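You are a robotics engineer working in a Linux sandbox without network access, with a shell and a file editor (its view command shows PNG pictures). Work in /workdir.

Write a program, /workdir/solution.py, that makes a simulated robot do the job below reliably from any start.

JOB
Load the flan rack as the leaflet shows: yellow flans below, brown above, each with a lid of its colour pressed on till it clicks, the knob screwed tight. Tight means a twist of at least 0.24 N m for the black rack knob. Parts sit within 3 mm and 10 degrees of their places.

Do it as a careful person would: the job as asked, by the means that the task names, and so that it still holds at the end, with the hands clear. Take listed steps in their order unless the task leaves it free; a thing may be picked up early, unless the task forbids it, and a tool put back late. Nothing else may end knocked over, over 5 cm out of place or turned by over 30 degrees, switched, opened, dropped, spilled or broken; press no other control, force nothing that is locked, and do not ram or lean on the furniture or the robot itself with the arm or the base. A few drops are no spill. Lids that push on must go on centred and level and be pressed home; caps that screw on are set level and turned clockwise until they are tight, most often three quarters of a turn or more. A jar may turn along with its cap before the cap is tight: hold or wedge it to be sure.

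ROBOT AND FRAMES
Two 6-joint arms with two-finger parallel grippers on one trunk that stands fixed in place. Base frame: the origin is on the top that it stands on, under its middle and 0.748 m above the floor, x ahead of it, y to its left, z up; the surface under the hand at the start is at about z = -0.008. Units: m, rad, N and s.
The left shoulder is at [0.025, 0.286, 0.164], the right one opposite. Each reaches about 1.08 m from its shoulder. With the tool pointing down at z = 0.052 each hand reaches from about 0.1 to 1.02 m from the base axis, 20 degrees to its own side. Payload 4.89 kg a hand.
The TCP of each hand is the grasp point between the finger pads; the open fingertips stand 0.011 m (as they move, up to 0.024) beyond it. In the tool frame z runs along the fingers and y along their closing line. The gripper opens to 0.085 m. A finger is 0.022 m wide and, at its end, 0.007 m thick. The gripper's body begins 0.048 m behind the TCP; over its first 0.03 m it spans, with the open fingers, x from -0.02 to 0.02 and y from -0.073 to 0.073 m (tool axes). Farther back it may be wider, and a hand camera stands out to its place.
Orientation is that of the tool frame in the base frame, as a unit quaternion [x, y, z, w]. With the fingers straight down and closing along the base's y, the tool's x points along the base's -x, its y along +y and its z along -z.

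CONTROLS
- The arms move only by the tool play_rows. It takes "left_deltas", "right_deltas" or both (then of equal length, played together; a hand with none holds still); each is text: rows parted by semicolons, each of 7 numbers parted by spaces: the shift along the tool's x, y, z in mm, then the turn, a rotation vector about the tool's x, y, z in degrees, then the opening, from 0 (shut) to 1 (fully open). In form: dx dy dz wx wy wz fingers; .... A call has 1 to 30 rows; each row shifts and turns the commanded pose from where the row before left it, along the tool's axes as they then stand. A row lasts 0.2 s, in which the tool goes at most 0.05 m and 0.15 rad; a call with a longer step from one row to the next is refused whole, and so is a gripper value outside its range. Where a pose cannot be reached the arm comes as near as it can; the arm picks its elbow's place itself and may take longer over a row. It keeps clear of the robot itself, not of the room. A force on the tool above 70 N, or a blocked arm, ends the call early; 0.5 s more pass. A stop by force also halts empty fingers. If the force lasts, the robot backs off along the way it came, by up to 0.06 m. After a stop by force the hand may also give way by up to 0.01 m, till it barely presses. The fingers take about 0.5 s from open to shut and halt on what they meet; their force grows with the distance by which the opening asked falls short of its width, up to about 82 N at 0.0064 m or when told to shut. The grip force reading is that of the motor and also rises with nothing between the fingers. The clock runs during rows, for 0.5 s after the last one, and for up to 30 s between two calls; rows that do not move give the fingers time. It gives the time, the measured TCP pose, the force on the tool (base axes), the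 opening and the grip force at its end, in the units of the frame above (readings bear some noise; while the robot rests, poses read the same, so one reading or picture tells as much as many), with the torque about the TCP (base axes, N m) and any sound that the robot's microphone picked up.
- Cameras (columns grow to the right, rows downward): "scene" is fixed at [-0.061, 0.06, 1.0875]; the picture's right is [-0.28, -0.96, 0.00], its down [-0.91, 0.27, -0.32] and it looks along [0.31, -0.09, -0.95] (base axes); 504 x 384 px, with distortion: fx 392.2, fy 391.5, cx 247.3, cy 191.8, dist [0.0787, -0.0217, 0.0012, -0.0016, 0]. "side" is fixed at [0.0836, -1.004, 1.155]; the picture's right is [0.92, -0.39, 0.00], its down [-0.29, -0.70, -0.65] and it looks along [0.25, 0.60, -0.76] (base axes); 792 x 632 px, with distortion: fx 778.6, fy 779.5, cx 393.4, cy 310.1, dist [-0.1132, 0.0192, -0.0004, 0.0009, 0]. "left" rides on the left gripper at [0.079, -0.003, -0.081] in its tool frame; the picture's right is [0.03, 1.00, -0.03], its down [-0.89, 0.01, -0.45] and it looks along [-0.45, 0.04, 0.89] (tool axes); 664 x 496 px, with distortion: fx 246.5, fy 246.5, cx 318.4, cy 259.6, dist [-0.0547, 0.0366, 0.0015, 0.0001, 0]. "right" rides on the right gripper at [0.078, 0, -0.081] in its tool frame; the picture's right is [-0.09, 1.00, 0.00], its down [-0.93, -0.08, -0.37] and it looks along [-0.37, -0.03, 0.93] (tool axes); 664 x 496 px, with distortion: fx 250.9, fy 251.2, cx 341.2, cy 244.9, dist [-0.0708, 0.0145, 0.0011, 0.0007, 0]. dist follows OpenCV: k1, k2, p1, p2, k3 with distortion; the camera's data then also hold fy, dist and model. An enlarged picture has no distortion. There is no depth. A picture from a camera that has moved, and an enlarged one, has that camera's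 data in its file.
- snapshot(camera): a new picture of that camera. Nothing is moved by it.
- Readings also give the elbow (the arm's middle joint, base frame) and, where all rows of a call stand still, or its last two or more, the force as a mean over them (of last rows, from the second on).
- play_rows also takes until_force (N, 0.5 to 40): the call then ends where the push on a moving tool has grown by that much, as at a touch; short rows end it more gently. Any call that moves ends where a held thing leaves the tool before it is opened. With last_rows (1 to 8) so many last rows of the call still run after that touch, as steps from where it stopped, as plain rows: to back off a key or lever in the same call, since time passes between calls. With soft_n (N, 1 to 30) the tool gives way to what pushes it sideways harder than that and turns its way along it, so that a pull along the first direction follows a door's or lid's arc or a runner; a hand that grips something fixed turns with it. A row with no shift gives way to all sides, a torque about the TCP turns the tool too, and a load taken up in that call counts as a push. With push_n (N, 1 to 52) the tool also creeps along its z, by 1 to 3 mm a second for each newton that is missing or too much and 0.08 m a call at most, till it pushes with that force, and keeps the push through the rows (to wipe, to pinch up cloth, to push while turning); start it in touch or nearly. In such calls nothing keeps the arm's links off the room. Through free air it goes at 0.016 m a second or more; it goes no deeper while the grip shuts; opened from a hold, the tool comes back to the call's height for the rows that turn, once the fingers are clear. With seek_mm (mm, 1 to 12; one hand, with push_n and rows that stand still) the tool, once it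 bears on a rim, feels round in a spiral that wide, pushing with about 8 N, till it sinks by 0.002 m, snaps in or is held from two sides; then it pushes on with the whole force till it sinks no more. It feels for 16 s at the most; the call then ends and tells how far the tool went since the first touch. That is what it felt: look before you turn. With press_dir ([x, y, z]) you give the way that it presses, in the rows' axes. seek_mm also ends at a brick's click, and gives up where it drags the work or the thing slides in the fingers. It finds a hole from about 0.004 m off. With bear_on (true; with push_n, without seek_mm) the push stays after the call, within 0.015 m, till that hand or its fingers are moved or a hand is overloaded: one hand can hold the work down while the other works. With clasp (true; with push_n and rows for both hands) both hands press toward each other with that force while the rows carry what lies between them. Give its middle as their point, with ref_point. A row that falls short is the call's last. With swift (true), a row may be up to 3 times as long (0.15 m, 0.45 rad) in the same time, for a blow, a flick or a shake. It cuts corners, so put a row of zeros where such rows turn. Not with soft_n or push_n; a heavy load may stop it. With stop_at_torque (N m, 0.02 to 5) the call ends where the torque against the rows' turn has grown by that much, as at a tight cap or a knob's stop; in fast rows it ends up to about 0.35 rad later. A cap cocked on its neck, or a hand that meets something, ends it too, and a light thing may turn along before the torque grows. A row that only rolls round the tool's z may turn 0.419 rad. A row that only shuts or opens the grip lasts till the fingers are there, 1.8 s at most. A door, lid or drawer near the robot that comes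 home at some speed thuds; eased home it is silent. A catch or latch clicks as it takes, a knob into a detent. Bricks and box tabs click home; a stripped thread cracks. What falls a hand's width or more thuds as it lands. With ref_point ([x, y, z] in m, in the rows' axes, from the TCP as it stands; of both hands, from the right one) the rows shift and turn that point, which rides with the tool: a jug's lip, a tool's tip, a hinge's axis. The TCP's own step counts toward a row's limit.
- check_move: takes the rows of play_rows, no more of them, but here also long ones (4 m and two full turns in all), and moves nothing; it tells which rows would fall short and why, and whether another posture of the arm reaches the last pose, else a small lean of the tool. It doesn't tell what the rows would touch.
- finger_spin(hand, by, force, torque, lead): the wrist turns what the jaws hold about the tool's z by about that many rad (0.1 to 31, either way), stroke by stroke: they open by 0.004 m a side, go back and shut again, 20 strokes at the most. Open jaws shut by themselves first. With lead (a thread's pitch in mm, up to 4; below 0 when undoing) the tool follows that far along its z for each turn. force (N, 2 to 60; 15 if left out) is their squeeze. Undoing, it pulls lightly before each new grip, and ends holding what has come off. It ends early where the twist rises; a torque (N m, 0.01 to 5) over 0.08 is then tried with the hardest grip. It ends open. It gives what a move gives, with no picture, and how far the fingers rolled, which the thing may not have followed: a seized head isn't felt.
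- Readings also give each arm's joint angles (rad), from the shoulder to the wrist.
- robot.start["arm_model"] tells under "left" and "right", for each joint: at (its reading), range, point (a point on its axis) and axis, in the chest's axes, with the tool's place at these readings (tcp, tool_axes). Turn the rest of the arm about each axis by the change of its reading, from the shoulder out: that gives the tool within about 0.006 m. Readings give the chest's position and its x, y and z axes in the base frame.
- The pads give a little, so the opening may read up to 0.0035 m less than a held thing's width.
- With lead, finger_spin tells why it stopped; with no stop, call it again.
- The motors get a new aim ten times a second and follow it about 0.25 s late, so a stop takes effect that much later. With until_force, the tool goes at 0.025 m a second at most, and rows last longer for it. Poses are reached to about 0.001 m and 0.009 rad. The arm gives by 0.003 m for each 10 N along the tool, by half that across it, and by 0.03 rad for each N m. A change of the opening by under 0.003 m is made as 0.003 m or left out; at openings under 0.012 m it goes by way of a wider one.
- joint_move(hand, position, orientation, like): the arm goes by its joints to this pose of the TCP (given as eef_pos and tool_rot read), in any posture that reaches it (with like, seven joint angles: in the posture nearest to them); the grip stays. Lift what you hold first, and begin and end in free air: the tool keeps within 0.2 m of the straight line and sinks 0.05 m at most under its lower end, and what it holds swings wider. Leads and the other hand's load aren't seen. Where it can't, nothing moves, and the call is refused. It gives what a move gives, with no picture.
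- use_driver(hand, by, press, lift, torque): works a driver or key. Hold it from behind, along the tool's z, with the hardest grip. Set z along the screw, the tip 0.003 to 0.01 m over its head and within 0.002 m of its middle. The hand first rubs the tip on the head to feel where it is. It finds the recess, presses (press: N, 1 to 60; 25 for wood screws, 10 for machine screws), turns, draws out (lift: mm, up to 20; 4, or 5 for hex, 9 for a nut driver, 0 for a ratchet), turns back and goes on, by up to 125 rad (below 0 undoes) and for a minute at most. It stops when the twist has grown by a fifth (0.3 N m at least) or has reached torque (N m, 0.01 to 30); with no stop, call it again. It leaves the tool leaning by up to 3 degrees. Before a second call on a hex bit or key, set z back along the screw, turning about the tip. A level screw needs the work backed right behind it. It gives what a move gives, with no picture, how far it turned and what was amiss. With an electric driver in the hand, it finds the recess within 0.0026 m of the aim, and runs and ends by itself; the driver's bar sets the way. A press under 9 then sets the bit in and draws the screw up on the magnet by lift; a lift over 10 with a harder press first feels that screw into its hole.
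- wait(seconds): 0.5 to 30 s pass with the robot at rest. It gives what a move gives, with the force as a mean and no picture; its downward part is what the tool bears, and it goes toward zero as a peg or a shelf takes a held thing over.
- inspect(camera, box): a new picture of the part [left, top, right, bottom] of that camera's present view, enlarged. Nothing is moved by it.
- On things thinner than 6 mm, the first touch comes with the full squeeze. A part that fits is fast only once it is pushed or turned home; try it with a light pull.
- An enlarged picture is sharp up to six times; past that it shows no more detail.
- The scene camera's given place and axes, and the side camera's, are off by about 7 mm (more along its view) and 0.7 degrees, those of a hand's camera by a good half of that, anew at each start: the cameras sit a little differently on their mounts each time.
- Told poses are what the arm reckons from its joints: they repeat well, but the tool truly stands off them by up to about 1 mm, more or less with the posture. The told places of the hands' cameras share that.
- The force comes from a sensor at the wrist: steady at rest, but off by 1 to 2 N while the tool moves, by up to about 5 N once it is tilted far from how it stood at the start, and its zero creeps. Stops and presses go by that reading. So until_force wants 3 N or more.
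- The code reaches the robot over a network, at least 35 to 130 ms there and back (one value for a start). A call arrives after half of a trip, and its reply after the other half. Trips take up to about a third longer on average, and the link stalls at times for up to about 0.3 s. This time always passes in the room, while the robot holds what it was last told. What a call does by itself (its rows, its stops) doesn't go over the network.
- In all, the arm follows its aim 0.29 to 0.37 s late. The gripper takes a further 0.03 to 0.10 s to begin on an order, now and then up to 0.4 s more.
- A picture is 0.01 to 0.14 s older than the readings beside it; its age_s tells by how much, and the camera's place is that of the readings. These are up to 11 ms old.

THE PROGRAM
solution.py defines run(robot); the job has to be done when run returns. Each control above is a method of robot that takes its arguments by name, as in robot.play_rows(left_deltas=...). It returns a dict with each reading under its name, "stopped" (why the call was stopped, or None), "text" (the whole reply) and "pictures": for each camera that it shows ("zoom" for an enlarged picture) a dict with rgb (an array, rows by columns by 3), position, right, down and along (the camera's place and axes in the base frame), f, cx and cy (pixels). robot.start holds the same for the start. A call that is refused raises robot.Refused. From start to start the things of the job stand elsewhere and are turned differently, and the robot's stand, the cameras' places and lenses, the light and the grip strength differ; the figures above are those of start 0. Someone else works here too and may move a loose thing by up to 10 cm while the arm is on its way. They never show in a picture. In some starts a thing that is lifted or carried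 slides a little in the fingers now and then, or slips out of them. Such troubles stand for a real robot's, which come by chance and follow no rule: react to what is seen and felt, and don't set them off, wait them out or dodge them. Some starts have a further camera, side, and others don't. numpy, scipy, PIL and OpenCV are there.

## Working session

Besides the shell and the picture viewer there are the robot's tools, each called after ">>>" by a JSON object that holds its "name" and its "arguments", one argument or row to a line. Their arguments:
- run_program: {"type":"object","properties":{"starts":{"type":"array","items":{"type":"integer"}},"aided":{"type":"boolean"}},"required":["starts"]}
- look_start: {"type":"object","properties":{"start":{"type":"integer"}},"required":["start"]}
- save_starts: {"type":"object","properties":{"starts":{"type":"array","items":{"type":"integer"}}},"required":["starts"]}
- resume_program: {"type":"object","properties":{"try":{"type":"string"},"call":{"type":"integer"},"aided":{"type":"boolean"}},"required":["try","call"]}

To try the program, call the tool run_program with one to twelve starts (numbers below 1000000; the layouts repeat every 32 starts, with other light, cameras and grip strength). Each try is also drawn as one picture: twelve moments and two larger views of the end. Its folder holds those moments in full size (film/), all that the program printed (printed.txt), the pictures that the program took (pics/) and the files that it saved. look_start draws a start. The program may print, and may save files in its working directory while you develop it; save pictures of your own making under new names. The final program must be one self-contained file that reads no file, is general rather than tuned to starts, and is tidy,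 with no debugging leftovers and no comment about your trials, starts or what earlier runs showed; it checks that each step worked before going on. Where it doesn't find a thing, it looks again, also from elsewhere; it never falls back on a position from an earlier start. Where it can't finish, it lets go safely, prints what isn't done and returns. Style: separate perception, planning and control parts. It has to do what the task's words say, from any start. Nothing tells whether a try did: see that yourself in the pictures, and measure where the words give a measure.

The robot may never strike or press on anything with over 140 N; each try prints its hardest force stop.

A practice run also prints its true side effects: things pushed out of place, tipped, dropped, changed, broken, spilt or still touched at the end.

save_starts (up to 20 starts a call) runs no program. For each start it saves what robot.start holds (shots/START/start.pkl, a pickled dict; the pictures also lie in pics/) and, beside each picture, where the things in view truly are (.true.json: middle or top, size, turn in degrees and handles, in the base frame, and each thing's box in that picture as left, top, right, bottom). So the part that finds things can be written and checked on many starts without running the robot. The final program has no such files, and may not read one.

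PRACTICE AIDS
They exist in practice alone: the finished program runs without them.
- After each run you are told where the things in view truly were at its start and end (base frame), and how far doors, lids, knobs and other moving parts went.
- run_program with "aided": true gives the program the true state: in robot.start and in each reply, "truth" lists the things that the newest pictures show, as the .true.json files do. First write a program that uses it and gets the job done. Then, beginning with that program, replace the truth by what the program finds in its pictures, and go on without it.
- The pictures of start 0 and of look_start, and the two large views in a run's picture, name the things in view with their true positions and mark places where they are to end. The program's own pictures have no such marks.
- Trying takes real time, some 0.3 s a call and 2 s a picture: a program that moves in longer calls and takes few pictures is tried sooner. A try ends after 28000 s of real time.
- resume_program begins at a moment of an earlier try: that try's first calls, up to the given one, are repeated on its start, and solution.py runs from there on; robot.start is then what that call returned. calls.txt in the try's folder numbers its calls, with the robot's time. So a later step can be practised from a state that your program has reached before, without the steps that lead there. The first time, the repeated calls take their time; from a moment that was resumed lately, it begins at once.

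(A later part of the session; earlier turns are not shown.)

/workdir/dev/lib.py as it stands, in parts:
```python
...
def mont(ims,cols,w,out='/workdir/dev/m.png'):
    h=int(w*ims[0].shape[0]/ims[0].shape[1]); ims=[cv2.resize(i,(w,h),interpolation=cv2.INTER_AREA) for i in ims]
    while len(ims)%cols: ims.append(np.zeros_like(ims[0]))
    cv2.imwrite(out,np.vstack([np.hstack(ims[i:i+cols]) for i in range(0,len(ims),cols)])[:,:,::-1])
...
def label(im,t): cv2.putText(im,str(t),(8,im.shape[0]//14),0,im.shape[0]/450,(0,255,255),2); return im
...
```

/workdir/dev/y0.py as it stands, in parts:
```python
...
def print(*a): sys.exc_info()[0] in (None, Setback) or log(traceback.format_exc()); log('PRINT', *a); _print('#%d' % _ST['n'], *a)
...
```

>>> {"name": "run_program", "arguments": {
  "starts": [1012,2016,2017,2018,2019,2020,2021,2022,2023,2024,2026,2027]
}}

```text
start 1012: the program ran to its end; ended at 1018 s after 466 calls; force stops 0; side effects: none; picture: runs/042_start1012/film.png
truly, at the start (base frame, m): rack foot middle [0.239, 0.049, 0.074], turned -98.0 degrees; three-cup tier middle [0.491, 0.341, 0.026], turned -15.0 degrees; three-cup tier middle [0.486, -0.336, 0.026], turned 89.0 degrees; egg flan middle [0.194, 0.217, 0.026], turned -116.0 degrees; egg flan middle [0.333, 0.368, 0.026], turned -102.0 degrees; egg flan middle [0.315, 0.279, 0.026], turned -12.0 degrees; coffee flan middle [0.236, 0.406, 0.026], turned -69.0 degrees; coffee flan middle [0.297, 0.16, 0.026], turned -138.0 degrees; coffee flan middle [0.213, 0.311, 0.026], turned -119.0 degrees; spoked lid guard middle [0.381, 0.037, 0.007], turned -119.0 degrees; yellow flan lid middle [0.098, -0.28, 0.004], turned -177.0 degrees; yellow flan lid middle [0.222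, -0.291, 0.011], turned -154.0 degrees; yellow flan lid middle [0.162, -0.094, 0.011], turned -18.0 degrees; brown flan lid middle [0.289, -0.261, 0.011], turned -90.0 degrees; brown flan lid middle [0.281, -0.172, 0.011], turned -132.0 degrees; brown flan lid middle [0.277, -0.076, 0.011], turned 83.0 degrees
truly, at the end (base frame, m): rack foot middle [0.239, 0.047, 0.074], turned -99.0 degrees; three-cup tier middle [0.235, 0.058, 0.038], turned 23.0 degrees; three-cup tier middle [0.232, 0.038, 0.093], turned 142.0 degrees; egg flan middle [0.222, 0.089, 0.035], turned 5.0 degrees; egg flan middle [0.284, 0.041, 0.035], turned -43.0 degrees; egg flan middle [0.212, 0.011, 0.035], turned -73.0 degrees; coffee flan middle [0.284, 0.041, 0.091], turned -70.0 degrees; coffee flan middle [0.211, 0.011, 0.091], turned -98.0 degrees; coffee flan middle [0.223, 0.089, 0.091], turned -128.0 degrees; spoked lid guard middle [0.239, 0.047, 0.13], turned -98.0 degrees; yellow flan lid middle [0.284, 0.041, 0.055], turned 152.0 degrees; yellow flan lid middle [0.222, 0.089, 0.055], turned -84.0 degrees; yellow flan lid middle [0.212, 0.011, 0.055], turned -79.0 degrees; brown flan lid middle [0.284, 0.041, 0.11], turned -92.0 degrees; brown flan lid middle [0.223, 0.089, 0.11], turned -171.0 degrees; brown flan lid middle [0.211, 0.011, 0.11], turned 42.0 degrees
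Setback: the fingers met something on the way to the yellow lid
The rack is loaded and the knob is tight.

start 2016: the program ran to its end; ended at 880 s after 423 calls; force stops 0; side effects: none; picture: runs/042_start2016/film.png
truly, at the start (base frame, m): rack foot middle [0.203, -0.091, 0.068], turned 105.0 degrees; three-cup tier middle [0.462, 0.255, 0.02], turned -86.0 degrees; three-cup tier middle [0.574, -0.408, 0.02], turned -52.0 degrees; egg flan middle [0.205, 0.262, 0.019], turned 29.0 degrees; egg flan middle [0.281, 0.122, 0.019], turned -82.0 degrees; egg flan middle [0.28, 0.024, 0.019], turned 142.0 degrees; coffee flan middle [0.295, 0.266, 0.019], turned 0.0 degrees; coffee flan middle [0.186, 0.176, 0.019], turned -45.0 degrees; coffee flan middle [0.186, 0.075, 0.019], turned 97.0 degrees; spoked lid guard middle [0.412, -0.04, 0.001], turned -81.0 degrees; yellow flan lid middle [0.289, -0.437, 0.004], turned -125.0 degrees; yellow flan lid middle [0.372, -0.404, 0.004], turned 75.0 degrees; yellow flan lid middle [0.244, -0.24, 0.004], turned -85.0 degrees; brown flan lid middle [0.33, -0.338, 0.004], turned -141.0 degrees; brown flan lid middle [0.163, -0.299, -0.002], turned -7.0 degrees; brown flan lid middle [0.319, -0.259, 0.004], turned 110.0 degrees
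truly, at the end (base frame, m): rack foot middle [0.203, -0.091, 0.068], turned 105.0 degrees; three-cup tier middle [0.211, -0.098, 0.031], turned -136.0 degrees; three-cup tier middle [0.205, -0.079, 0.086], turned -14.0 degrees; egg flan middle [0.235, -0.122, 0.029], turned 9.0 degrees; egg flan middle [0.159, -0.101, 0.029], turned 138.0 degrees; egg flan middle [0.215, -0.046, 0.029], turned -164.0 degrees; coffee flan middle [0.159, -0.103, 0.084], turned 0.0 degrees; coffee flan middle [0.214, -0.047, 0.084], turned 6.0 degrees; coffee flan middle [0.235, -0.122, 0.084], turned 88.0 degrees; spoked lid guard middle [0.203, -0.091, 0.123], turned -74.0 degrees; yellow flan lid middle [0.215, -0.046, 0.048], turned -126.0 degrees; yellow flan lid middle [0.159, -0.101, 0.048], turned -106.0 degrees; yellow flan lid middle [0.235, -0.122, 0.048], turned -86.0 degrees; brown flan lid middle [0.159, -0.103, 0.103], turned -141.0 degrees; brown flan lid middle [0.214, -0.047, 0.103], turned 6.0 degrees; brown flan lid middle [0.235, -0.122, 0.103], turned 50.0 degrees
The rack is loaded and the knob is tight.

start 2017: the program ran to its end; ended at 1149 s after 561 calls; force stops 0; side effects: none; picture: runs/042_start2017/film.png
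truly, at the start (base frame, m): rack foot middle [0.313, -0.019, 0.065], turned -79.0 degrees; three-cup tier middle [0.491, 0.304, 0.018], turned -79.0 degrees; three-cup tier middle [0.576, -0.296, 0.018], turned -82.0 degrees; egg flan middle [0.349, 0.234, 0.017], turned -72.0 degrees; egg flan middle [0.255, 0.217, 0.017], turned -163.0 degrees; egg flan middle [0.294, 0.134, 0.017], turned 118.0 degrees; coffee flan middle [0.234, 0.296, 0.017], turned -33.0 degrees; coffee flan middle [0.325, 0.328, 0.017], turned 47.0 degrees; coffee flan middle [0.382, 0.155, 0.017], turned 105.0 degrees; spoked lid guard middle [0.468, 0.059, -0.001], turned -67.0 degrees; yellow flan lid middle [0.414, -0.25, 0.002], turned -158.0 degrees; yellow flan lid middle [0.43, -0.33, 0.002], turned 99.0 degrees; yellow flan lid middle [0.341, -0.352, 0.002], turned -47.0 degrees; brown flan lid middle [0.287, -0.204, 0.002], turned -78.0 degrees; brown flan lid middle [0.312, -0.279, 0.002], turned 46.0 degrees; brown flan lid middle [0.364, -0.185, 0.002], turned 55.0 degrees
truly, at the end (base frame, m): rack foot middle [0.313, -0.019, 0.065], turned -81.0 degrees; three-cup tier middle [0.325, -0.017, 0.03], turned -80.0 degrees; three-cup tier middle [0.324, -0.017, 0.084], turned -80.0 degrees; egg flan middle [0.286, 0.015, 0.027], turned 52.0 degrees; egg flan middle [0.298, -0.061, 0.027], turned -166.0 degrees; egg flan middle [0.358, -0.012, 0.027], turned -124.0 degrees; coffee flan middle [0.358, -0.012, 0.081], turned -32.0 degrees; coffee flan middle [0.285, 0.015, 0.081], turned 39.0 degrees; coffee flan middle [0.298, -0.06, 0.081], turned 166.0 degrees; spoked lid guard middle [0.314, -0.019, 0.12], turned -80.0 degrees; yellow flan lid middle [0.286, 0.015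, 0.046], turned -39.0 degrees; yellow flan lid middle [0.298, -0.061, 0.046], turned -33.0 degrees; yellow flan lid middle [0.358, -0.012, 0.046], turned -49.0 degrees; brown flan lid middle [0.298, -0.06, 0.1], turned 0.0 degrees; brown flan lid middle [0.285, 0.015, 0.1], turned 35.0 degrees; brown flan lid middle [0.358, -0.012, 0.1], turned 55.0 degrees
Setback: the yellow flan slipped out of the fingers
Setback: the yellow flan slipped out of the fingers
The rack is loaded and the knob is tight.

start 2018: the program ran to its end; ended at 1573 s after 695 calls; force stops 0; side effects: none; picture: runs/042_start2018/film.png
truly, at the start (base frame, m): rack foot middle [0.268, -0.108, 0.073], turned -3.0 degrees; three-cup tier middle [0.58, 0.148, 0.025], turned -167.0 degrees; three-cup tier middle [0.467, -0.438, 0.025], turned -112.0 degrees; egg flan middle [0.368, 0.042, 0.024], turned -70.0 degrees; egg flan middle [0.305, 0.106, 0.024], turned -132.0 degrees; egg flan middle [0.27, 0.049, 0.024], turned 115.0 degrees; coffee flan middle [0.395, 0.213, 0.024], turned 125.0 degrees; coffee flan middle [0.28, 0.23, 0.024], turned -39.0 degrees; coffee flan middle [0.378, 0.136, 0.024], turned 10.0 degrees; spoked lid guard middle [0.455, -0.071, 0.006], turned -100.0 degrees; yellow flan lid middle [0.305, -0.449, 0.009], turned 134.0 degrees; yellow flan lid middle [0.223, -0.364, 0.009], turned -101.0 degrees; yellow flan lid middle [0.31, -0.29, 0.009], turned -58.0 degrees; brown flan lid middle [0.205, -0.471, 0.009], turned 4.0 degrees; brown flan lid middle [0.297, -0.379, 0.009], turned 114.0 degrees; brown flan lid middle [0.212, -0.264, 0.009], turned 51.0 degrees
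truly, at the end (base frame, m): rack foot middle [0.267, -0.108, 0.073], turned -3.0 degrees; three-cup tier middle [0.278, -0.115, 0.092], turned -123.0 degrees; three-cup tier middle [0.278, -0.114, 0.037], turned -123.0 degrees; egg flan middle [0.306, -0.133, 0.034], turned -80.0 degrees; egg flan middle [0.228, -0.129, 0.034], turned 99.0 degrees; egg flan middle [0.271, -0.062, 0.034], turned 165.0 degrees; coffee flan middle [0.228, -0.129, 0.09], turned 128.0 degrees; coffee flan middle [0.307, -0.134, 0.09], turned -97.0 degrees; coffee flan middle [0.271, -0.063, 0.09], turned 12.0 degrees; spoked lid guard middle [0.268, -0.108, 0.129], turned -123.0 degrees; yellow flan lid middle [0.271, -0.062, 0.054], turned -136.0 degrees; yellow flan lid middle [0.306, -0.133, 0.054], turned -101.0 degrees; yellow flan lid middle [0.228, -0.129, 0.054], turned 93.0 degrees; brown flan lid middle [0.271, -0.063, 0.109], turned 55.0 degrees; brown flan lid middle [0.307, -0.134, 0.109], turned 114.0 degrees; brown flan lid middle [0.228, -0.129, 0.109], turned 51.0 degrees
Setback: the knob is not on its thread
Setback: no knob is in sight and in reach
Setback: no knob is in sight and in reach
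Setback: no knob is in sight and in reach
Setback: no knob is in sight and in reach
Setback: no knob is in sight and in reach
Setback: no knob is in sight and in reach
Not done: knob not on the rack

start 2019: the program ran to its end; ended at 1131 s after 603 calls; force stops 0; side effects: none; picture: runs/042_start2019/film.png
truly, at the start (base frame, m): rack foot middle [0.285, -0.063, 0.073], turned -78.0 degrees; three-cup tier middle [0.558, 0.229, 0.026], turned -65.0 degrees; three-cup tier middle [0.53, -0.454, 0.026], turned 112.0 degrees; egg flan middle [0.241, 0.058, 0.025], turned -101.0 degrees; egg flan middle [0.252, 0.151, 0.025], turned -14.0 degrees; egg flan middle [0.351, 0.241, 0.025], turned -80.0 degrees; coffee flan middle [0.255, 0.228, 0.025], turned 162.0 degrees; coffee flan middle [0.32, 0.153, 0.025], turned 176.0 degrees; coffee flan middle [0.353, 0.064, 0.025], turned -48.0 degrees; spoked lid guard middle [0.448, -0.016, 0.008], turned -102.0 degrees; yellow flan lid middle [0.328, -0.435, 0.011], turned 75.0 degrees; yellow flan lid middle [0.287, -0.342, 0.011], turned -152.0 degrees; yellow flan lid middle [0.319, -0.238, 0.011], turned 109.0 degrees; brown flan lid middle [0.393, -0.368, 0.011], turned 99.0 degrees; brown flan lid middle [0.194, -0.414, 0.005], turned -107.0 degrees; brown flan lid middle [0.219, -0.291, 0.011], turned -170.0 degrees
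truly, at the end (base frame, m): rack foot middle [0.35, -0.104, 0.076], turned -91.0 degrees; three-cup tier middle [0.364, -0.107, 0.042], turned -91.0 degrees; three-cup tier middle [0.343, -0.111, 0.094], turned 150.0 degrees; egg flan middle [0.397, -0.108, 0.041], turned -125.0 degrees; egg flan middle [0.331, -0.07, 0.034], turned -108.0 degrees; egg flan middle [0.331, -0.145, 0.041], turned 138.0 degrees; coffee flan middle [0.328, -0.064, 0.087], turned 128.0 degrees; coffee flan middle [0.327, -0.139, 0.094], turned 102.0 degrees; coffee flan middle [0.392, -0.102, 0.094], turned -65.0 degrees; spoked lid guard middle [0.347, -0.098, 0.129], turned -70.0 degrees; yellow flan lid middle [0.33, -0.143, 0.059], turned -108.0 degrees; yellow flan lid middle [0.396, -0.106, 0.059], turned -166.0 degrees; yellow flan lid middle [0.33, -0.068, 0.052], turned -156.0 degrees; brown flan lid middle [0.327, -0.062, 0.105], turned 150.0 degrees; brown flan lid middle [0.391, -0.1, 0.112], turned -122.0 degrees; brown flan lid middle [0.326, -0.138, 0.112], turned -154.0 degrees
Setback: the right arm was held up on its way
Setback: the knob slipped out of the fingers
Setback: the rack is not where it was
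Setback: the rack is not where it was
Setback: the rack is not where it was
Setback: the rack is not where it was
Setback: the rack is not where it was
Not done: knob not on the rack

start 2020: the program ran to its end; ended at 907 s after 417 calls; force stops 0; side effects: none; picture: runs/042_start2020/film.png
truly, at the start (base frame, m): rack foot middle [0.3, 0.075, 0.073], turned -101.0 degrees; three-cup tier middle [0.581, 0.32, 0.026], turned -33.0 degrees; three-cup tier middle [0.46, -0.326, 0.026], turned -68.0 degrees; egg flan middle [0.364, 0.186, 0.025], turned 28.0 degrees; egg flan middle [0.324, 0.281, 0.025], turned -117.0 degrees; egg flan middle [0.422, 0.27, 0.025], turned -151.0 degrees; coffee flan middle [0.317, 0.397, 0.025], turned -99.0 degrees; coffee flan middle [0.275, 0.243, 0.025], turned 81.0 degrees; coffee flan middle [0.41, 0.372, 0.025], turned 140.0 degrees; spoked lid guard middle [0.437, 0.046, 0.007], turned 73.0 degrees; yellow flan lid middle [0.303, -0.123, 0.01], turned -27.0 degrees; yellow flan lid middle [0.311, -0.193, 0.01], turned 116.0 degrees; yellow flan lid middle [0.278, -0.289, 0.01], turned 21.0 degrees; brown flan lid middle [0.17, -0.279, 0.01], turned -170.0 degrees; brown flan lid middle [0.22, -0.158, 0.01], turned -54.0 degrees; brown flan lid middle [0.213, -0.088, 0.01], turned 0.0 degrees
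truly, at the end (base frame, m): rack foot middle [0.299, 0.075, 0.073], turned -101.0 degrees; three-cup tier middle [0.295, 0.085, 0.092], turned 19.0 degrees; three-cup tier middle [0.311, 0.073, 0.037], turned -100.0 degrees; egg flan middle [0.285, 0.117, 0.035], turned -146.0 degrees; egg flan middle [0.344, 0.067, 0.035], turned -148.0 degrees; egg flan middle [0.271, 0.041, 0.035], turned 137.0 degrees; coffee flan middle [0.343, 0.066, 0.089], turned -129.0 degrees; coffee flan middle [0.285, 0.117, 0.089], turned 10.0 degrees; coffee flan middle [0.27, 0.041, 0.089], turned 140.0 degrees; spoked lid guard middle [0.3, 0.074, 0.127], turned 79.0 degrees; yellow flan lid middle [0.285, 0.117, 0.054], turned 12.0 degrees; yellow flan lid middle [0.271, 0.041, 0.054], turned 6.0 degrees; yellow flan lid middle [0.344, 0.067, 0.054], turned 20.0 degrees; brown flan lid middle [0.27, 0.041, 0.108], turned -170.0 degrees; brown flan lid middle [0.285, 0.117, 0.108], turned -23.0 degrees; brown flan lid middle [0.343, 0.066, 0.108], turned 0.0 degrees
The rack is loaded and the knob is tight.

start 2021: the program ran to its end; ended at 1117 s after 542 calls; force stops 0; side effects: none; picture: runs/042_start2021/film.png
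truly, at the start (base frame, m): rack foot middle [0.233, -0.017, 0.074], turned -172.0 degrees; three-cup tier middle [0.487, 0.332, 0.027], turned 31.0 degrees; three-cup tier middle [0.588, -0.326, 0.027], turned -107.0 degrees; egg flan middle [0.32, 0.292, 0.026], turned -100.0 degrees; egg flan middle [0.329, 0.19, 0.026], turned -85.0 degrees; egg flan middle [0.315, 0.108, 0.026], turned -5.0 degrees; coffee flan middle [0.218, 0.314, 0.026], turned 152.0 degrees; coffee flan middle [0.251, 0.235, 0.026], turned 10.0 degrees; coffee flan middle [0.2, 0.156, 0.026], turned -168.0 degrees; spoked lid guard middle [0.429, 0.095, 0.008], turned -82.0 degrees; yellow flan lid middle [0.207, -0.247, 0.005], turned -52.0 degrees; yellow flan lid middle [0.301, -0.275, 0.011], turned 175.0 degrees; yellow flan lid middle [0.375, -0.256, 0.011], turned 171.0 degrees; brown flan lid middle [0.34, -0.364, 0.011], turned -93.0 degrees; brown flan lid middle [0.289, -0.17, 0.011], turned -93.0 degrees; brown flan lid middle [0.355, -0.147, 0.011], turned -7.0 degrees
truly, at the end (base frame, m): rack foot middle [0.233, -0.018, 0.074], turned -172.0 degrees; three-cup tier middle [0.242, -0.011, 0.038], turned -54.0 degrees; three-cup tier middle [0.241, -0.011, 0.092], turned -52.0 degrees; egg flan middle [0.238, -0.061, 0.036], turned -160.0 degrees; egg flan middle [0.193, 0.001, 0.036], turned 155.0 degrees; egg flan middle [0.269, 0.009, 0.036], turned 16.0 degrees; coffee flan middle [0.191, -0.001, 0.09], turned 155.0 degrees; coffee flan middle [0.238, -0.062, 0.09], turned 25.0 degrees; coffee flan middle [0.267, 0.009, 0.09], turned -165.0 degrees; spoked lid guard middle [0.233, -0.017, 0.128], turned -52.0 degrees; yellow flan lid middle [0.269, 0.009,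 0.055], turned -53.0 degrees; yellow flan lid middle [0.238, -0.061, 0.055], turned 95.0 degrees; yellow flan lid middle [0.193, 0.001, 0.055], turned 41.0 degrees; brown flan lid middle [0.267, 0.009, 0.108], turned -134.0 degrees; brown flan lid middle [0.191, -0.001, 0.108], turned -90.0 degrees; brown flan lid middle [0.238, -0.062, 0.108], turned -6.0 degrees
Setback: the tier slipped out of the fingers
Setback: the brown flan slipped out of the fingers
The rack is loaded and the knob is tight.

start 2022: the program ran to its end; ended at 968 s after 432 calls; force stops 0; side effects: none; picture: runs/042_start2022/film.png
truly, at the start (base frame, m): rack foot middle [0.26, 0.011, 0.071], turned -104.0 degrees; three-cup tier middle [0.565, 0.237, 0.023], turned 121.0 degrees; three-cup tier middle [0.383, -0.336, 0.023], turned 23.0 degrees; egg flan middle [0.297, 0.345, 0.023], turned -81.0 degrees; egg flan middle [0.305, 0.266, 0.023], turned -24.0 degrees; egg flan middle [0.356, 0.165, 0.023], turned 28.0 degrees; coffee flan middle [0.396, 0.226, 0.023], turned 18.0 degrees; coffee flan middle [0.411, 0.298, 0.023], turned -134.0 degrees; coffee flan middle [0.231, 0.158, 0.026], turned -165.0 degrees; spoked lid guard middle [0.43, 0.066, 0.005], turned -113.0 degrees; yellow flan lid middle [0.131, -0.295, 0.008], turned 170.0 degrees; yellow flan lid middle [0.238, -0.23, 0.008], turned 157.0 degrees; yellow flan lid middle [0.157, -0.226, 0.008], turned 35.0 degrees; brown flan lid middle [0.211, -0.313, 0.008], turned -169.0 degrees; brown flan lid middle [0.267, -0.145, 0.008], turned 36.0 degrees; brown flan lid middle [0.179, -0.099, 0.008], turned 165.0 degrees
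truly, at the end (base frame, m): rack foot middle [0.26, 0.012, 0.071], turned -105.0 degrees; three-cup tier middle [0.253, 0.004, 0.089], turned 135.0 degrees; three-cup tier middle [0.258, 0.023, 0.035], turned 16.0 degrees; egg flan middle [0.249, 0.055, 0.032], turned 106.0 degrees; egg flan middle [0.305, 0.001, 0.032], turned -20.0 degrees; egg flan middle [0.23, -0.02, 0.032], turned -94.0 degrees; coffee flan middle [0.249, 0.055, 0.087], turned -56.0 degrees; coffee flan middle [0.304, 0.0, 0.087], turned -137.0 degrees; coffee flan middle [0.229, -0.019, 0.087], turned -167.0 degrees; spoked lid guard middle [0.261, 0.012, 0.125], turned -105.0 degrees; yellow flan lid middle [0.23, -0.02, 0.051], turned -10.0 degrees; yellow flan lid middle [0.305, 0.001, 0.051], turned 156.0 degrees; yellow flan lid middle [0.249, 0.055, 0.051], turned 104.0 degrees; brown flan lid middle [0.304, 0.0, 0.106], turned -171.0 degrees; brown flan lid middle [0.229, -0.019, 0.106], turned 44.0 degrees; brown flan lid middle [0.249, 0.055, 0.106], turned 164.0 degrees
The rack is loaded and the knob is tight.

start 2023: the program ran to its end; ended at 1181 s after 555 calls; force stops 0; side effects: none; picture: runs/042_start2023/film.png
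truly, at the start (base frame, m): rack foot middle [0.303, -0.022, 0.068], turned -71.0 degrees; three-cup tier middle [0.525, 0.348, 0.02], turned -54.0 degrees; three-cup tier middle [0.626, -0.274, 0.02], turned 142.0 degrees; egg flan middle [0.322, 0.348, 0.02], turned 87.0 degrees; egg flan middle [0.221, 0.3, 0.02], turned 55.0 degrees; egg flan middle [0.221, 0.117, 0.02], turned -27.0 degrees; coffee flan middle [0.218, 0.201, 0.02], turned 73.0 degrees; coffee flan middle [0.291, 0.247, 0.02], turned 20.0 degrees; coffee flan middle [0.333, 0.161, 0.02], turned 84.0 degrees; spoked lid guard middle [0.457, 0.037, 0.002], turned -76.0 degrees; yellow flan lid middle [0.428, -0.172, 0.005], turned -133.0 degrees; yellow flan lid middle [0.439, -0.384, 0.005], turned 147.0 degrees; yellow flan lid middle [0.397, -0.251, 0.005], turned 175.0 degrees; brown flan lid middle [0.339, -0.394, 0.005], turned 134.0 degrees; brown flan lid middle [0.236, -0.247, -0.001], turned 20.0 degrees; brown flan lid middle [0.333, -0.204, 0.005], turned -141.0 degrees
truly, at the end (base frame, m): rack foot middle [0.303, -0.024, 0.068], turned -71.0 degrees; three-cup tier middle [0.313, -0.02, 0.032], turned -71.0 degrees; three-cup tier middle [0.301, -0.034, 0.087], turned 170.0 degrees; egg flan middle [0.269, 0.006, 0.03], turned -113.0 degrees; egg flan middle [0.345, -0.008, 0.03], turned 55.0 degrees; egg flan middle [0.294, -0.067, 0.03], turned -108.0 degrees; coffee flan middle [0.269, 0.006, 0.084], turned 63.0 degrees; coffee flan middle [0.345, -0.008, 0.084], turned 21.0 degrees; coffee flan middle [0.295, -0.067, 0.084], turned 19.0 degrees; spoked lid guard middle [0.303, -0.024, 0.123], turned -71.0 degrees; yellow flan lid middle [0.269, 0.006, 0.049], turned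 127.0 degrees; yellow flan lid middle [0.294, -0.067, 0.049], turned 166.0 degrees; yellow flan lid middle [0.345, -0.008, 0.049], turned 174.0 degrees; brown flan lid middle [0.295, -0.067, 0.103], turned 111.0 degrees; brown flan lid middle [0.345, -0.008, 0.103], turned 20.0 degrees; brown flan lid middle [0.269, 0.006, 0.103], turned -151.0 degrees
Setback: the brown lid slipped out of the fingers
The rack is loaded and the knob is tight.

start 2024: the program ran to its end; ended at 968 s after 440 calls; force stops 0; side effects: none; picture: runs/042_start2024/film.png
truly, at the start (base frame, m): rack foot middle [0.289, -0.058, 0.072], turned -92.0 degrees; three-cup tier middle [0.477, 0.343, 0.026], turned -166.0 degrees; three-cup tier middle [0.582, -0.321, 0.026], turned 141.0 degrees; egg flan middle [0.203, 0.195, 0.025], turned 167.0 degrees; egg flan middle [0.322, 0.119, 0.025], turned 170.0 degrees; egg flan middle [0.198, 0.276, 0.025], turned 0.0 degrees; coffee flan middle [0.273, 0.311, 0.025], turned 16.0 degrees; coffee flan middle [0.308, 0.227, 0.025], turned 136.0 degrees; coffee flan middle [0.211, 0.107, 0.025], turned -145.0 degrees; spoked lid guard middle [0.432, 0.054, 0.008], turned -87.0 degrees; yellow flan lid middle [0.267, -0.406, 0.005], turned -49.0 degrees; yellow flan lid middle [0.407, -0.27, 0.011], turned 85.0 degrees; yellow flan lid middle [0.329, -0.281, 0.011], turned 144.0 degrees; brown flan lid middle [0.444, -0.349, 0.011], turned -169.0 degrees; brown flan lid middle [0.27, -0.249, 0.011], turned -68.0 degrees; brown flan lid middle [0.369, -0.192, 0.011], turned 70.0 degrees
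truly, at the end (base frame, m): rack foot middle [0.29, -0.058, 0.072], turned -92.0 degrees; three-cup tier middle [0.284, -0.067, 0.089], turned 148.0 degrees; three-cup tier middle [0.284, -0.067, 0.037], turned 148.0 degrees; egg flan middle [0.267, -0.094, 0.035], turned 67.0 degrees; egg flan middle [0.27, -0.02, 0.035], turned -90.0 degrees; egg flan middle [0.333, -0.059, 0.035], turned 0.0 degrees; coffee flan middle [0.333, -0.06, 0.087], turned 16.0 degrees; coffee flan middle [0.27, -0.02, 0.087], turned 136.0 degrees; coffee flan middle [0.267, -0.095, 0.087], turned -107.0 degrees; spoked lid guard middle [0.29, -0.058, 0.124], turned -94.0 degrees; yellow flan lid middle [0.333, -0.059, 0.053], turned -50.0 degrees; yellow flan lid middle [0.267, -0.094, 0.053], turned 95.0 degrees; yellow flan lid middle [0.27, -0.02, 0.053], turned -126.0 degrees; brown flan lid middle [0.27, -0.02, 0.105], turned -139.0 degrees; brown flan lid middle [0.267, -0.095, 0.105], turned -69.0 degrees; brown flan lid middle [0.333, -0.06, 0.105], turned 70.0 degrees
The rack is loaded and the knob is tight.

start 2026: the program ran to its end; ended at 876 s after 431 calls; force stops 0; side effects: none; picture: runs/042_start2026/film.png
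truly, at the start (base frame, m): rack foot middle [0.285, 0.033, 0.071], turned -94.0 degrees; three-cup tier middle [0.531, 0.269, 0.025], turned -86.0 degrees; three-cup tier middle [0.485, -0.31, 0.025], turned -139.0 degrees; egg flan middle [0.287, 0.281, 0.025], turned 134.0 degrees; egg flan middle [0.241, 0.186, 0.025], turned -97.0 degrees; egg flan middle [0.304, 0.337, 0.025], turned -91.0 degrees; coffee flan middle [0.364, 0.175, 0.025], turned -95.0 degrees; coffee flan middle [0.377, 0.235, 0.025], turned 1.0 degrees; coffee flan middle [0.375, 0.312, 0.025], turned 133.0 degrees; spoked lid guard middle [0.443, 0.049, 0.007], turned -97.0 degrees; yellow flan lid middle [0.178, -0.295, 0.01], turned -63.0 degrees; yellow flan lid middle [0.207, -0.211, 0.01], turned 144.0 degrees; yellow flan lid middle [0.201, -0.128, 0.01], turned -117.0 degrees; brown flan lid middle [0.276, -0.263, 0.01], turned -89.0 degrees; brown flan lid middle [0.242, -0.346, 0.01], turned -101.0 degrees; brown flan lid middle [0.307, -0.131, 0.014], turned -112.0 degrees
truly, at the end (base frame, m): rack foot middle [0.286, 0.035, 0.071], turned -94.0 degrees; three-cup tier middle [0.297, 0.035, 0.036], turned -92.0 degrees; three-cup tier middle [0.297, 0.034, 0.089], turned -95.0 degrees; egg flan middle [0.264, -0.001, 0.034], turned 133.0 degrees; egg flan middle [0.33, 0.033, 0.034], turned -9.0 degrees; egg flan middle [0.267, 0.074, 0.034], turned 28.0 degrees; coffee flan middle [0.261, 0.0, 0.086], turned -95.0 degrees; coffee flan middle [0.268, 0.074, 0.086], turned -81.0 degrees; coffee flan middle [0.329, 0.031, 0.086], turned 129.0 degrees; spoked lid guard middle [0.287, 0.035, 0.123], turned -76.0 degrees; yellow flan lid middle [0.33, 0.033, 0.052], turned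 -64.0 degrees; yellow flan lid middle [0.267, 0.074, 0.052], turned -137.0 degrees; yellow flan lid middle [0.264, -0.001, 0.052], turned 158.0 degrees; brown flan lid middle [0.329, 0.031, 0.105], turned -92.0 degrees; brown flan lid middle [0.261, 0.0, 0.105], turned -107.0 degrees; brown flan lid middle [0.268, 0.074, 0.105], turned -153.0 degrees
The rack is loaded and the knob is tight.

start 2027: the program ran to its end; ended at 988 s after 427 calls; force stops 0; side effects: none; picture: runs/042_start2027/film.png
truly, at the start (base frame, m): rack foot middle [0.279, 0.031, 0.064], turned -89.0 degrees; three-cup tier middle [0.604, 0.234, 0.017], turned -17.0 degrees; three-cup tier middle [0.394, -0.354, 0.017], turned 29.0 degrees; egg flan middle [0.275, 0.166, 0.017], turned -96.0 degrees; egg flan middle [0.399, 0.235, 0.017], turned 143.0 degrees; egg flan middle [0.343, 0.389, 0.017], turned 64.0 degrees; coffee flan middle [0.373, 0.169, 0.017], turned 16.0 degrees; coffee flan middle [0.291, 0.271, 0.017], turned 146.0 degrees; coffee flan middle [0.44, 0.322, 0.017], turned 41.0 degrees; spoked lid guard middle [0.45, 0.085, -0.001], turned -117.0 degrees; yellow flan lid middle [0.306, -0.111, 0.002], turned 98.0 degrees; yellow flan lid middle [0.294, -0.199, 0.002], turned -62.0 degrees; yellow flan lid middle [0.215, -0.11, 0.002], turned 179.0 degrees; brown flan lid middle [0.252, -0.306, 0.002], turned -58.0 degrees; brown flan lid middle [0.08, -0.262, -0.004], turned 149.0 degrees; brown flan lid middle [0.172, -0.303, 0.002], turned 121.0 degrees
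truly, at the end (base frame, m): rack foot middle [0.279, 0.031, 0.064], turned -89.0 degrees; three-cup tier middle [0.274, 0.041, 0.082], turned 31.0 degrees; three-cup tier middle [0.274, 0.041, 0.029], turned 31.0 degrees; egg flan middle [0.259, -0.007, 0.026], turned -177.0 degrees; egg flan middle [0.257, 0.069, 0.026], turned -17.0 degrees; egg flan middle [0.323, 0.033, 0.026], turned 44.0 degrees; coffee flan middle [0.323, 0.032, 0.079], turned -44.0 degrees; coffee flan middle [0.259, -0.007, 0.079], turned 116.0 degrees; coffee flan middle [0.257, 0.069, 0.079], turned 41.0 degrees; spoked lid guard middle [0.28, 0.032, 0.117], turned -90.0 degrees; yellow flan lid middle [0.259, -0.007, 0.045], turned -32.0 degrees; yellow flan lid middle [0.257, 0.069, 0.045], turned 39.0 degrees; yellow flan lid middle [0.323, 0.033, 0.045], turned 179.0 degrees; brown flan lid middle [0.259, -0.007, 0.098], turned -58.0 degrees; brown flan lid middle [0.257, 0.069, 0.098], turned 139.0 degrees; brown flan lid middle [0.323, 0.032, 0.098], turned 111.0 degrees
The rack is loaded and the knob is tight.
```

View /workdir/runs/042_start2018/film.png

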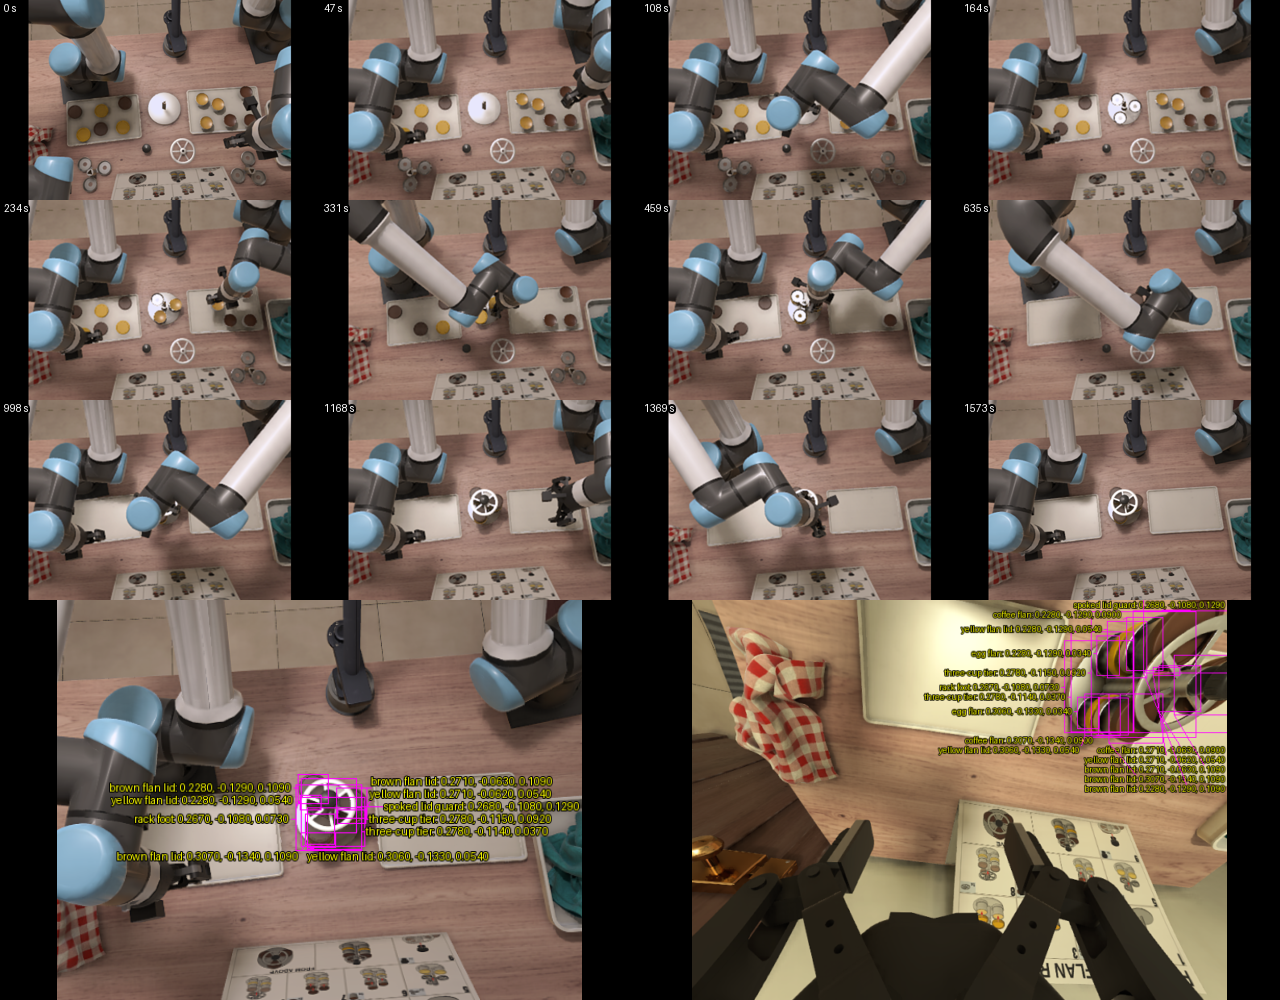

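View /workdir/runs/042_start2019/film.png

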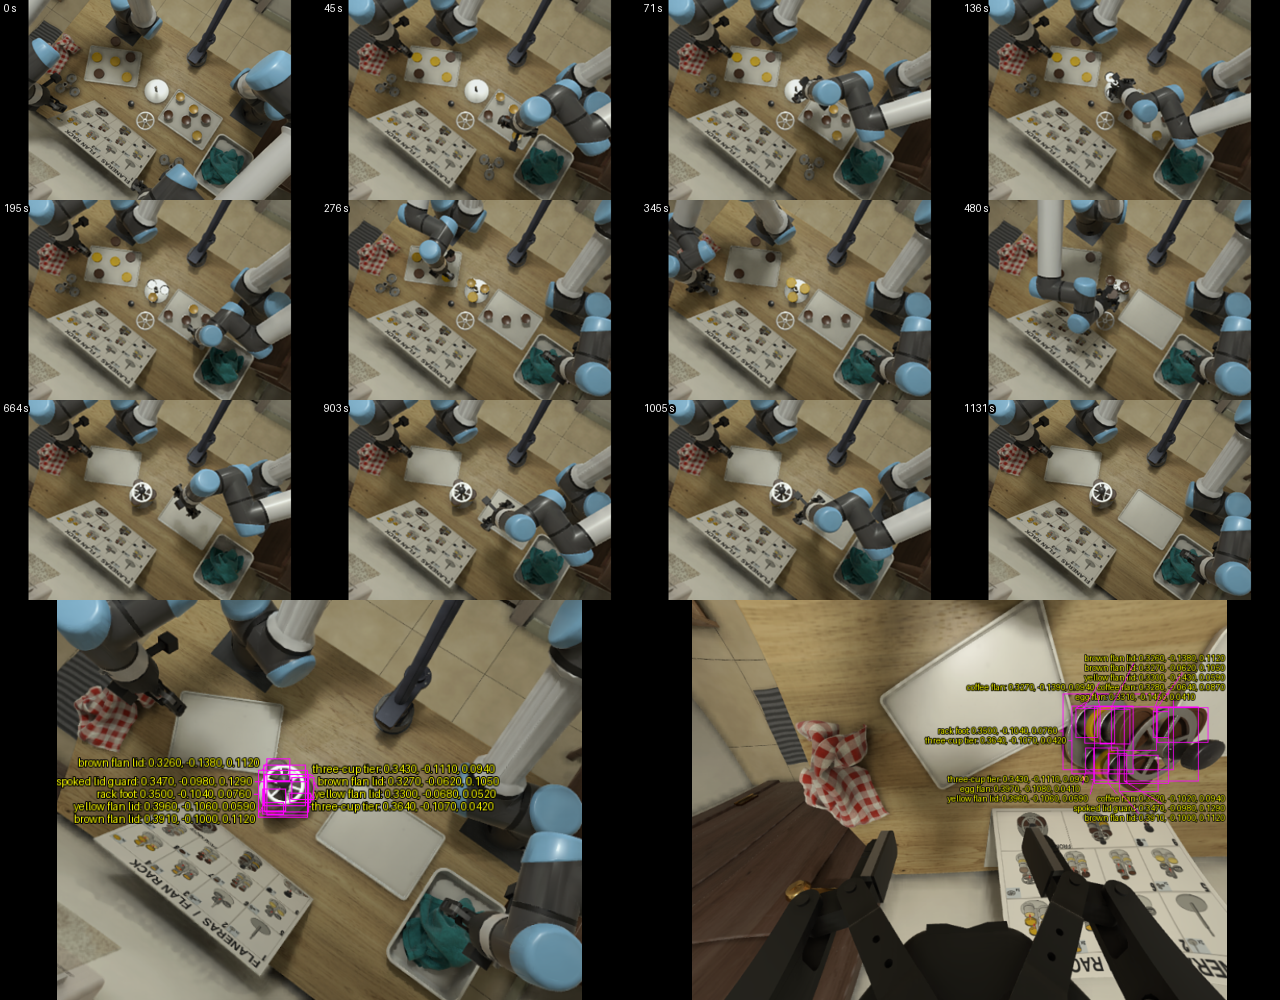

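```bash
cd /workdir; md5sum solution.py; for s in 2018 2019; do echo == $s; grep -n finger_spin runs/042_start$s/calls.txt; ls runs/042_start$s/pics | grep png | wc -l;  ls runs/042_start$s/pics | grep png | tail -3; ls runs/042_start$s/film; done; n=$(grep -n finger_spin runs/042_start2018/calls.txt | head -1 | cut -d: -f1); sed -n "$((n-30)),$((n+12))p" runs/042_start2018/calls.txt | tr '\n' ';'
```

```text
45a262025bce83cb8c7a0899f2a216c7  solution.py
== 2018
387:387 802.4 s finger_spin
393:393 889.2 s finger_spin
192
742_zoom.png
745_zoom.png
748_zoom.png
00_0s.png
01_47s.png
02_108s.png
03_164s.png
04_234s.png
05_331s.png
06_459s.png
07_635s.png
08_998s.png
09_1168s.png
10_1369s.png
11_1573s.png
== 2019
172
647_zoom.png
651_zoom.png
654_zoom.png
00_0s.png
01_45s.png
02_71s.png
03_136s.png
04_195s.png
05_276s.png
06_345s.png
07_480s.png
08_664s.png
09_903s.png
10_1005s.png
11_1131s.png
357 681.5 s inspect;358 683.1 s play_rows;359 684.5 s play_rows;360 684.6 s inspect;361 685.8 s check_move;362 690.5 s play_rows;363 690.8 s check_move;364 694.2 s play_rows;365 694.3 s snapshot;366 694.4 s inspect;367 695.7 s play_rows;368 699.2 s play_rows;369 699.4 s inspect;370 700.7 s play_rows;371 701.9 s play_rows;372 703.3 s play_rows;373 703.6 s check_move;374 707.4 s play_rows;375 707.5 s inspect;376 711.6 s play_rows;377 713.5 s play_rows;378 717.5 s play_rows;379 719.2 s play_rows;380 720.8 s play_rows;381 721.9 s play_rows;382 723.5 s play_rows;383 723.6 s inspect;384 724.4 s check_move;385 730.9 s play_rows;386 733.5 s play_rows;387 802.4 s finger_spin;388 803.7 s play_rows;389 803.8 s inspect;390 804.4 s check_move;391 810.6 s play_rows;392 813.1 s play_rows;393 889.2 s finger_spin;394 890.6 s play_rows;395 890.7 s inspect;396 891.3 s check_move;397 894.6 s play_rows;398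 894.7 s snapshot;399 894.8 s check_move;
```

```bash
cd /workdir/dev; export OMP_NUM_THREADS=1 OPENBLAS_NUM_THREADS=1; cat > cp.py <<'E'
from lib import *
def callpics(run):
    calls=[l.split() for l in open(f'/workdir/runs/{run}/calls.txt')]
    ks=[int(c[0]) for c in calls if c[-1] in('inspect','snapshot')]
    fs=[f for f in sorted(glob.glob(f'/workdir/runs/{run}/pics/*.png')) if not f.split('/')[-1].startswith('000_')]
    assert len(ks)==len(fs),(len(ks),len(fs))
    return dict(zip(ks,fs))
if __name__=='__main__':
    P=callpics(sys.argv[1]); a,b=map(int,sys.argv[2:4])
    ks=[k for k in P if a<=k<=b]; print([(k,P[k][-12:]) for k in ks])
    mont([label(cv2.imread(P[k])[:,:,::-1].copy(),k) for k in ks],int(sys.argv[4]),int(sys.argv[5]))
E
python cp.py 042_start2018 375 395 2 640; cp m.png m0.png; sed -n 318,375p ../runs/042_start2019/calls.txt | tr '\n' ';'
```

```text
[(375, '419_zoom.png'), (383, '427_zoom.png'), (389, '434_zoom.png'), (395, '441_zoom.png')]
318 558.4 s play_rows;319 558.5 s snapshot;320 558.6 s inspect;321 560.2 s play_rows;322 563.6 s play_rows;323 563.6 s inspect;324 565.4 s play_rows;325 566.6 s play_rows;326 566.8 s check_move;327 570.5 s play_rows;328 570.5 s inspect;329 574.7 s play_rows;330 576.2 s play_rows;331 577.7 s play_rows;332 580.6 s play_rows;333 580.7 s inspect;334 582.2 s play_rows;335 583.7 s play_rows;336 583.7 s inspect;337 585.0 s check_move;338 587.6 s play_rows;339 587.7 s snapshot;340 587.8 s inspect;341 588.9 s play_rows;342 592.6 s play_rows;343 592.6 s inspect;344 593.8 s play_rows;345 595.0 s play_rows;346 595.2 s check_move;347 598.6 s play_rows;348 598.7 s inspect;349 602.8 s play_rows;350 604.7 s play_rows;351 609.8 s play_rows;352 611.4 s play_rows;353 612.8 s play_rows;354 614.2 s play_rows;355 614.4 s check_move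;356 616.4 s play_rows;357 617.1 s check_move;358 619.7 s play_rows;359 619.8 s check_move;360 623.2 s play_rows;361 623.2 s snapshot;362 623.3 s check_move;363 627.5 s play_rows;364 627.6 s snapshot;365 627.6 s check_move;366 631.5 s play_rows;367 631.5 s snapshot;368 631.6 s check_move;369 637.4 s play_rows;370 637.5 s snapshot;371 637.5 s check_move;372 642.6 s play_rows;373 642.6 s snapshot;374 642.7 s check_move;375 647.0 s play_rows;
```

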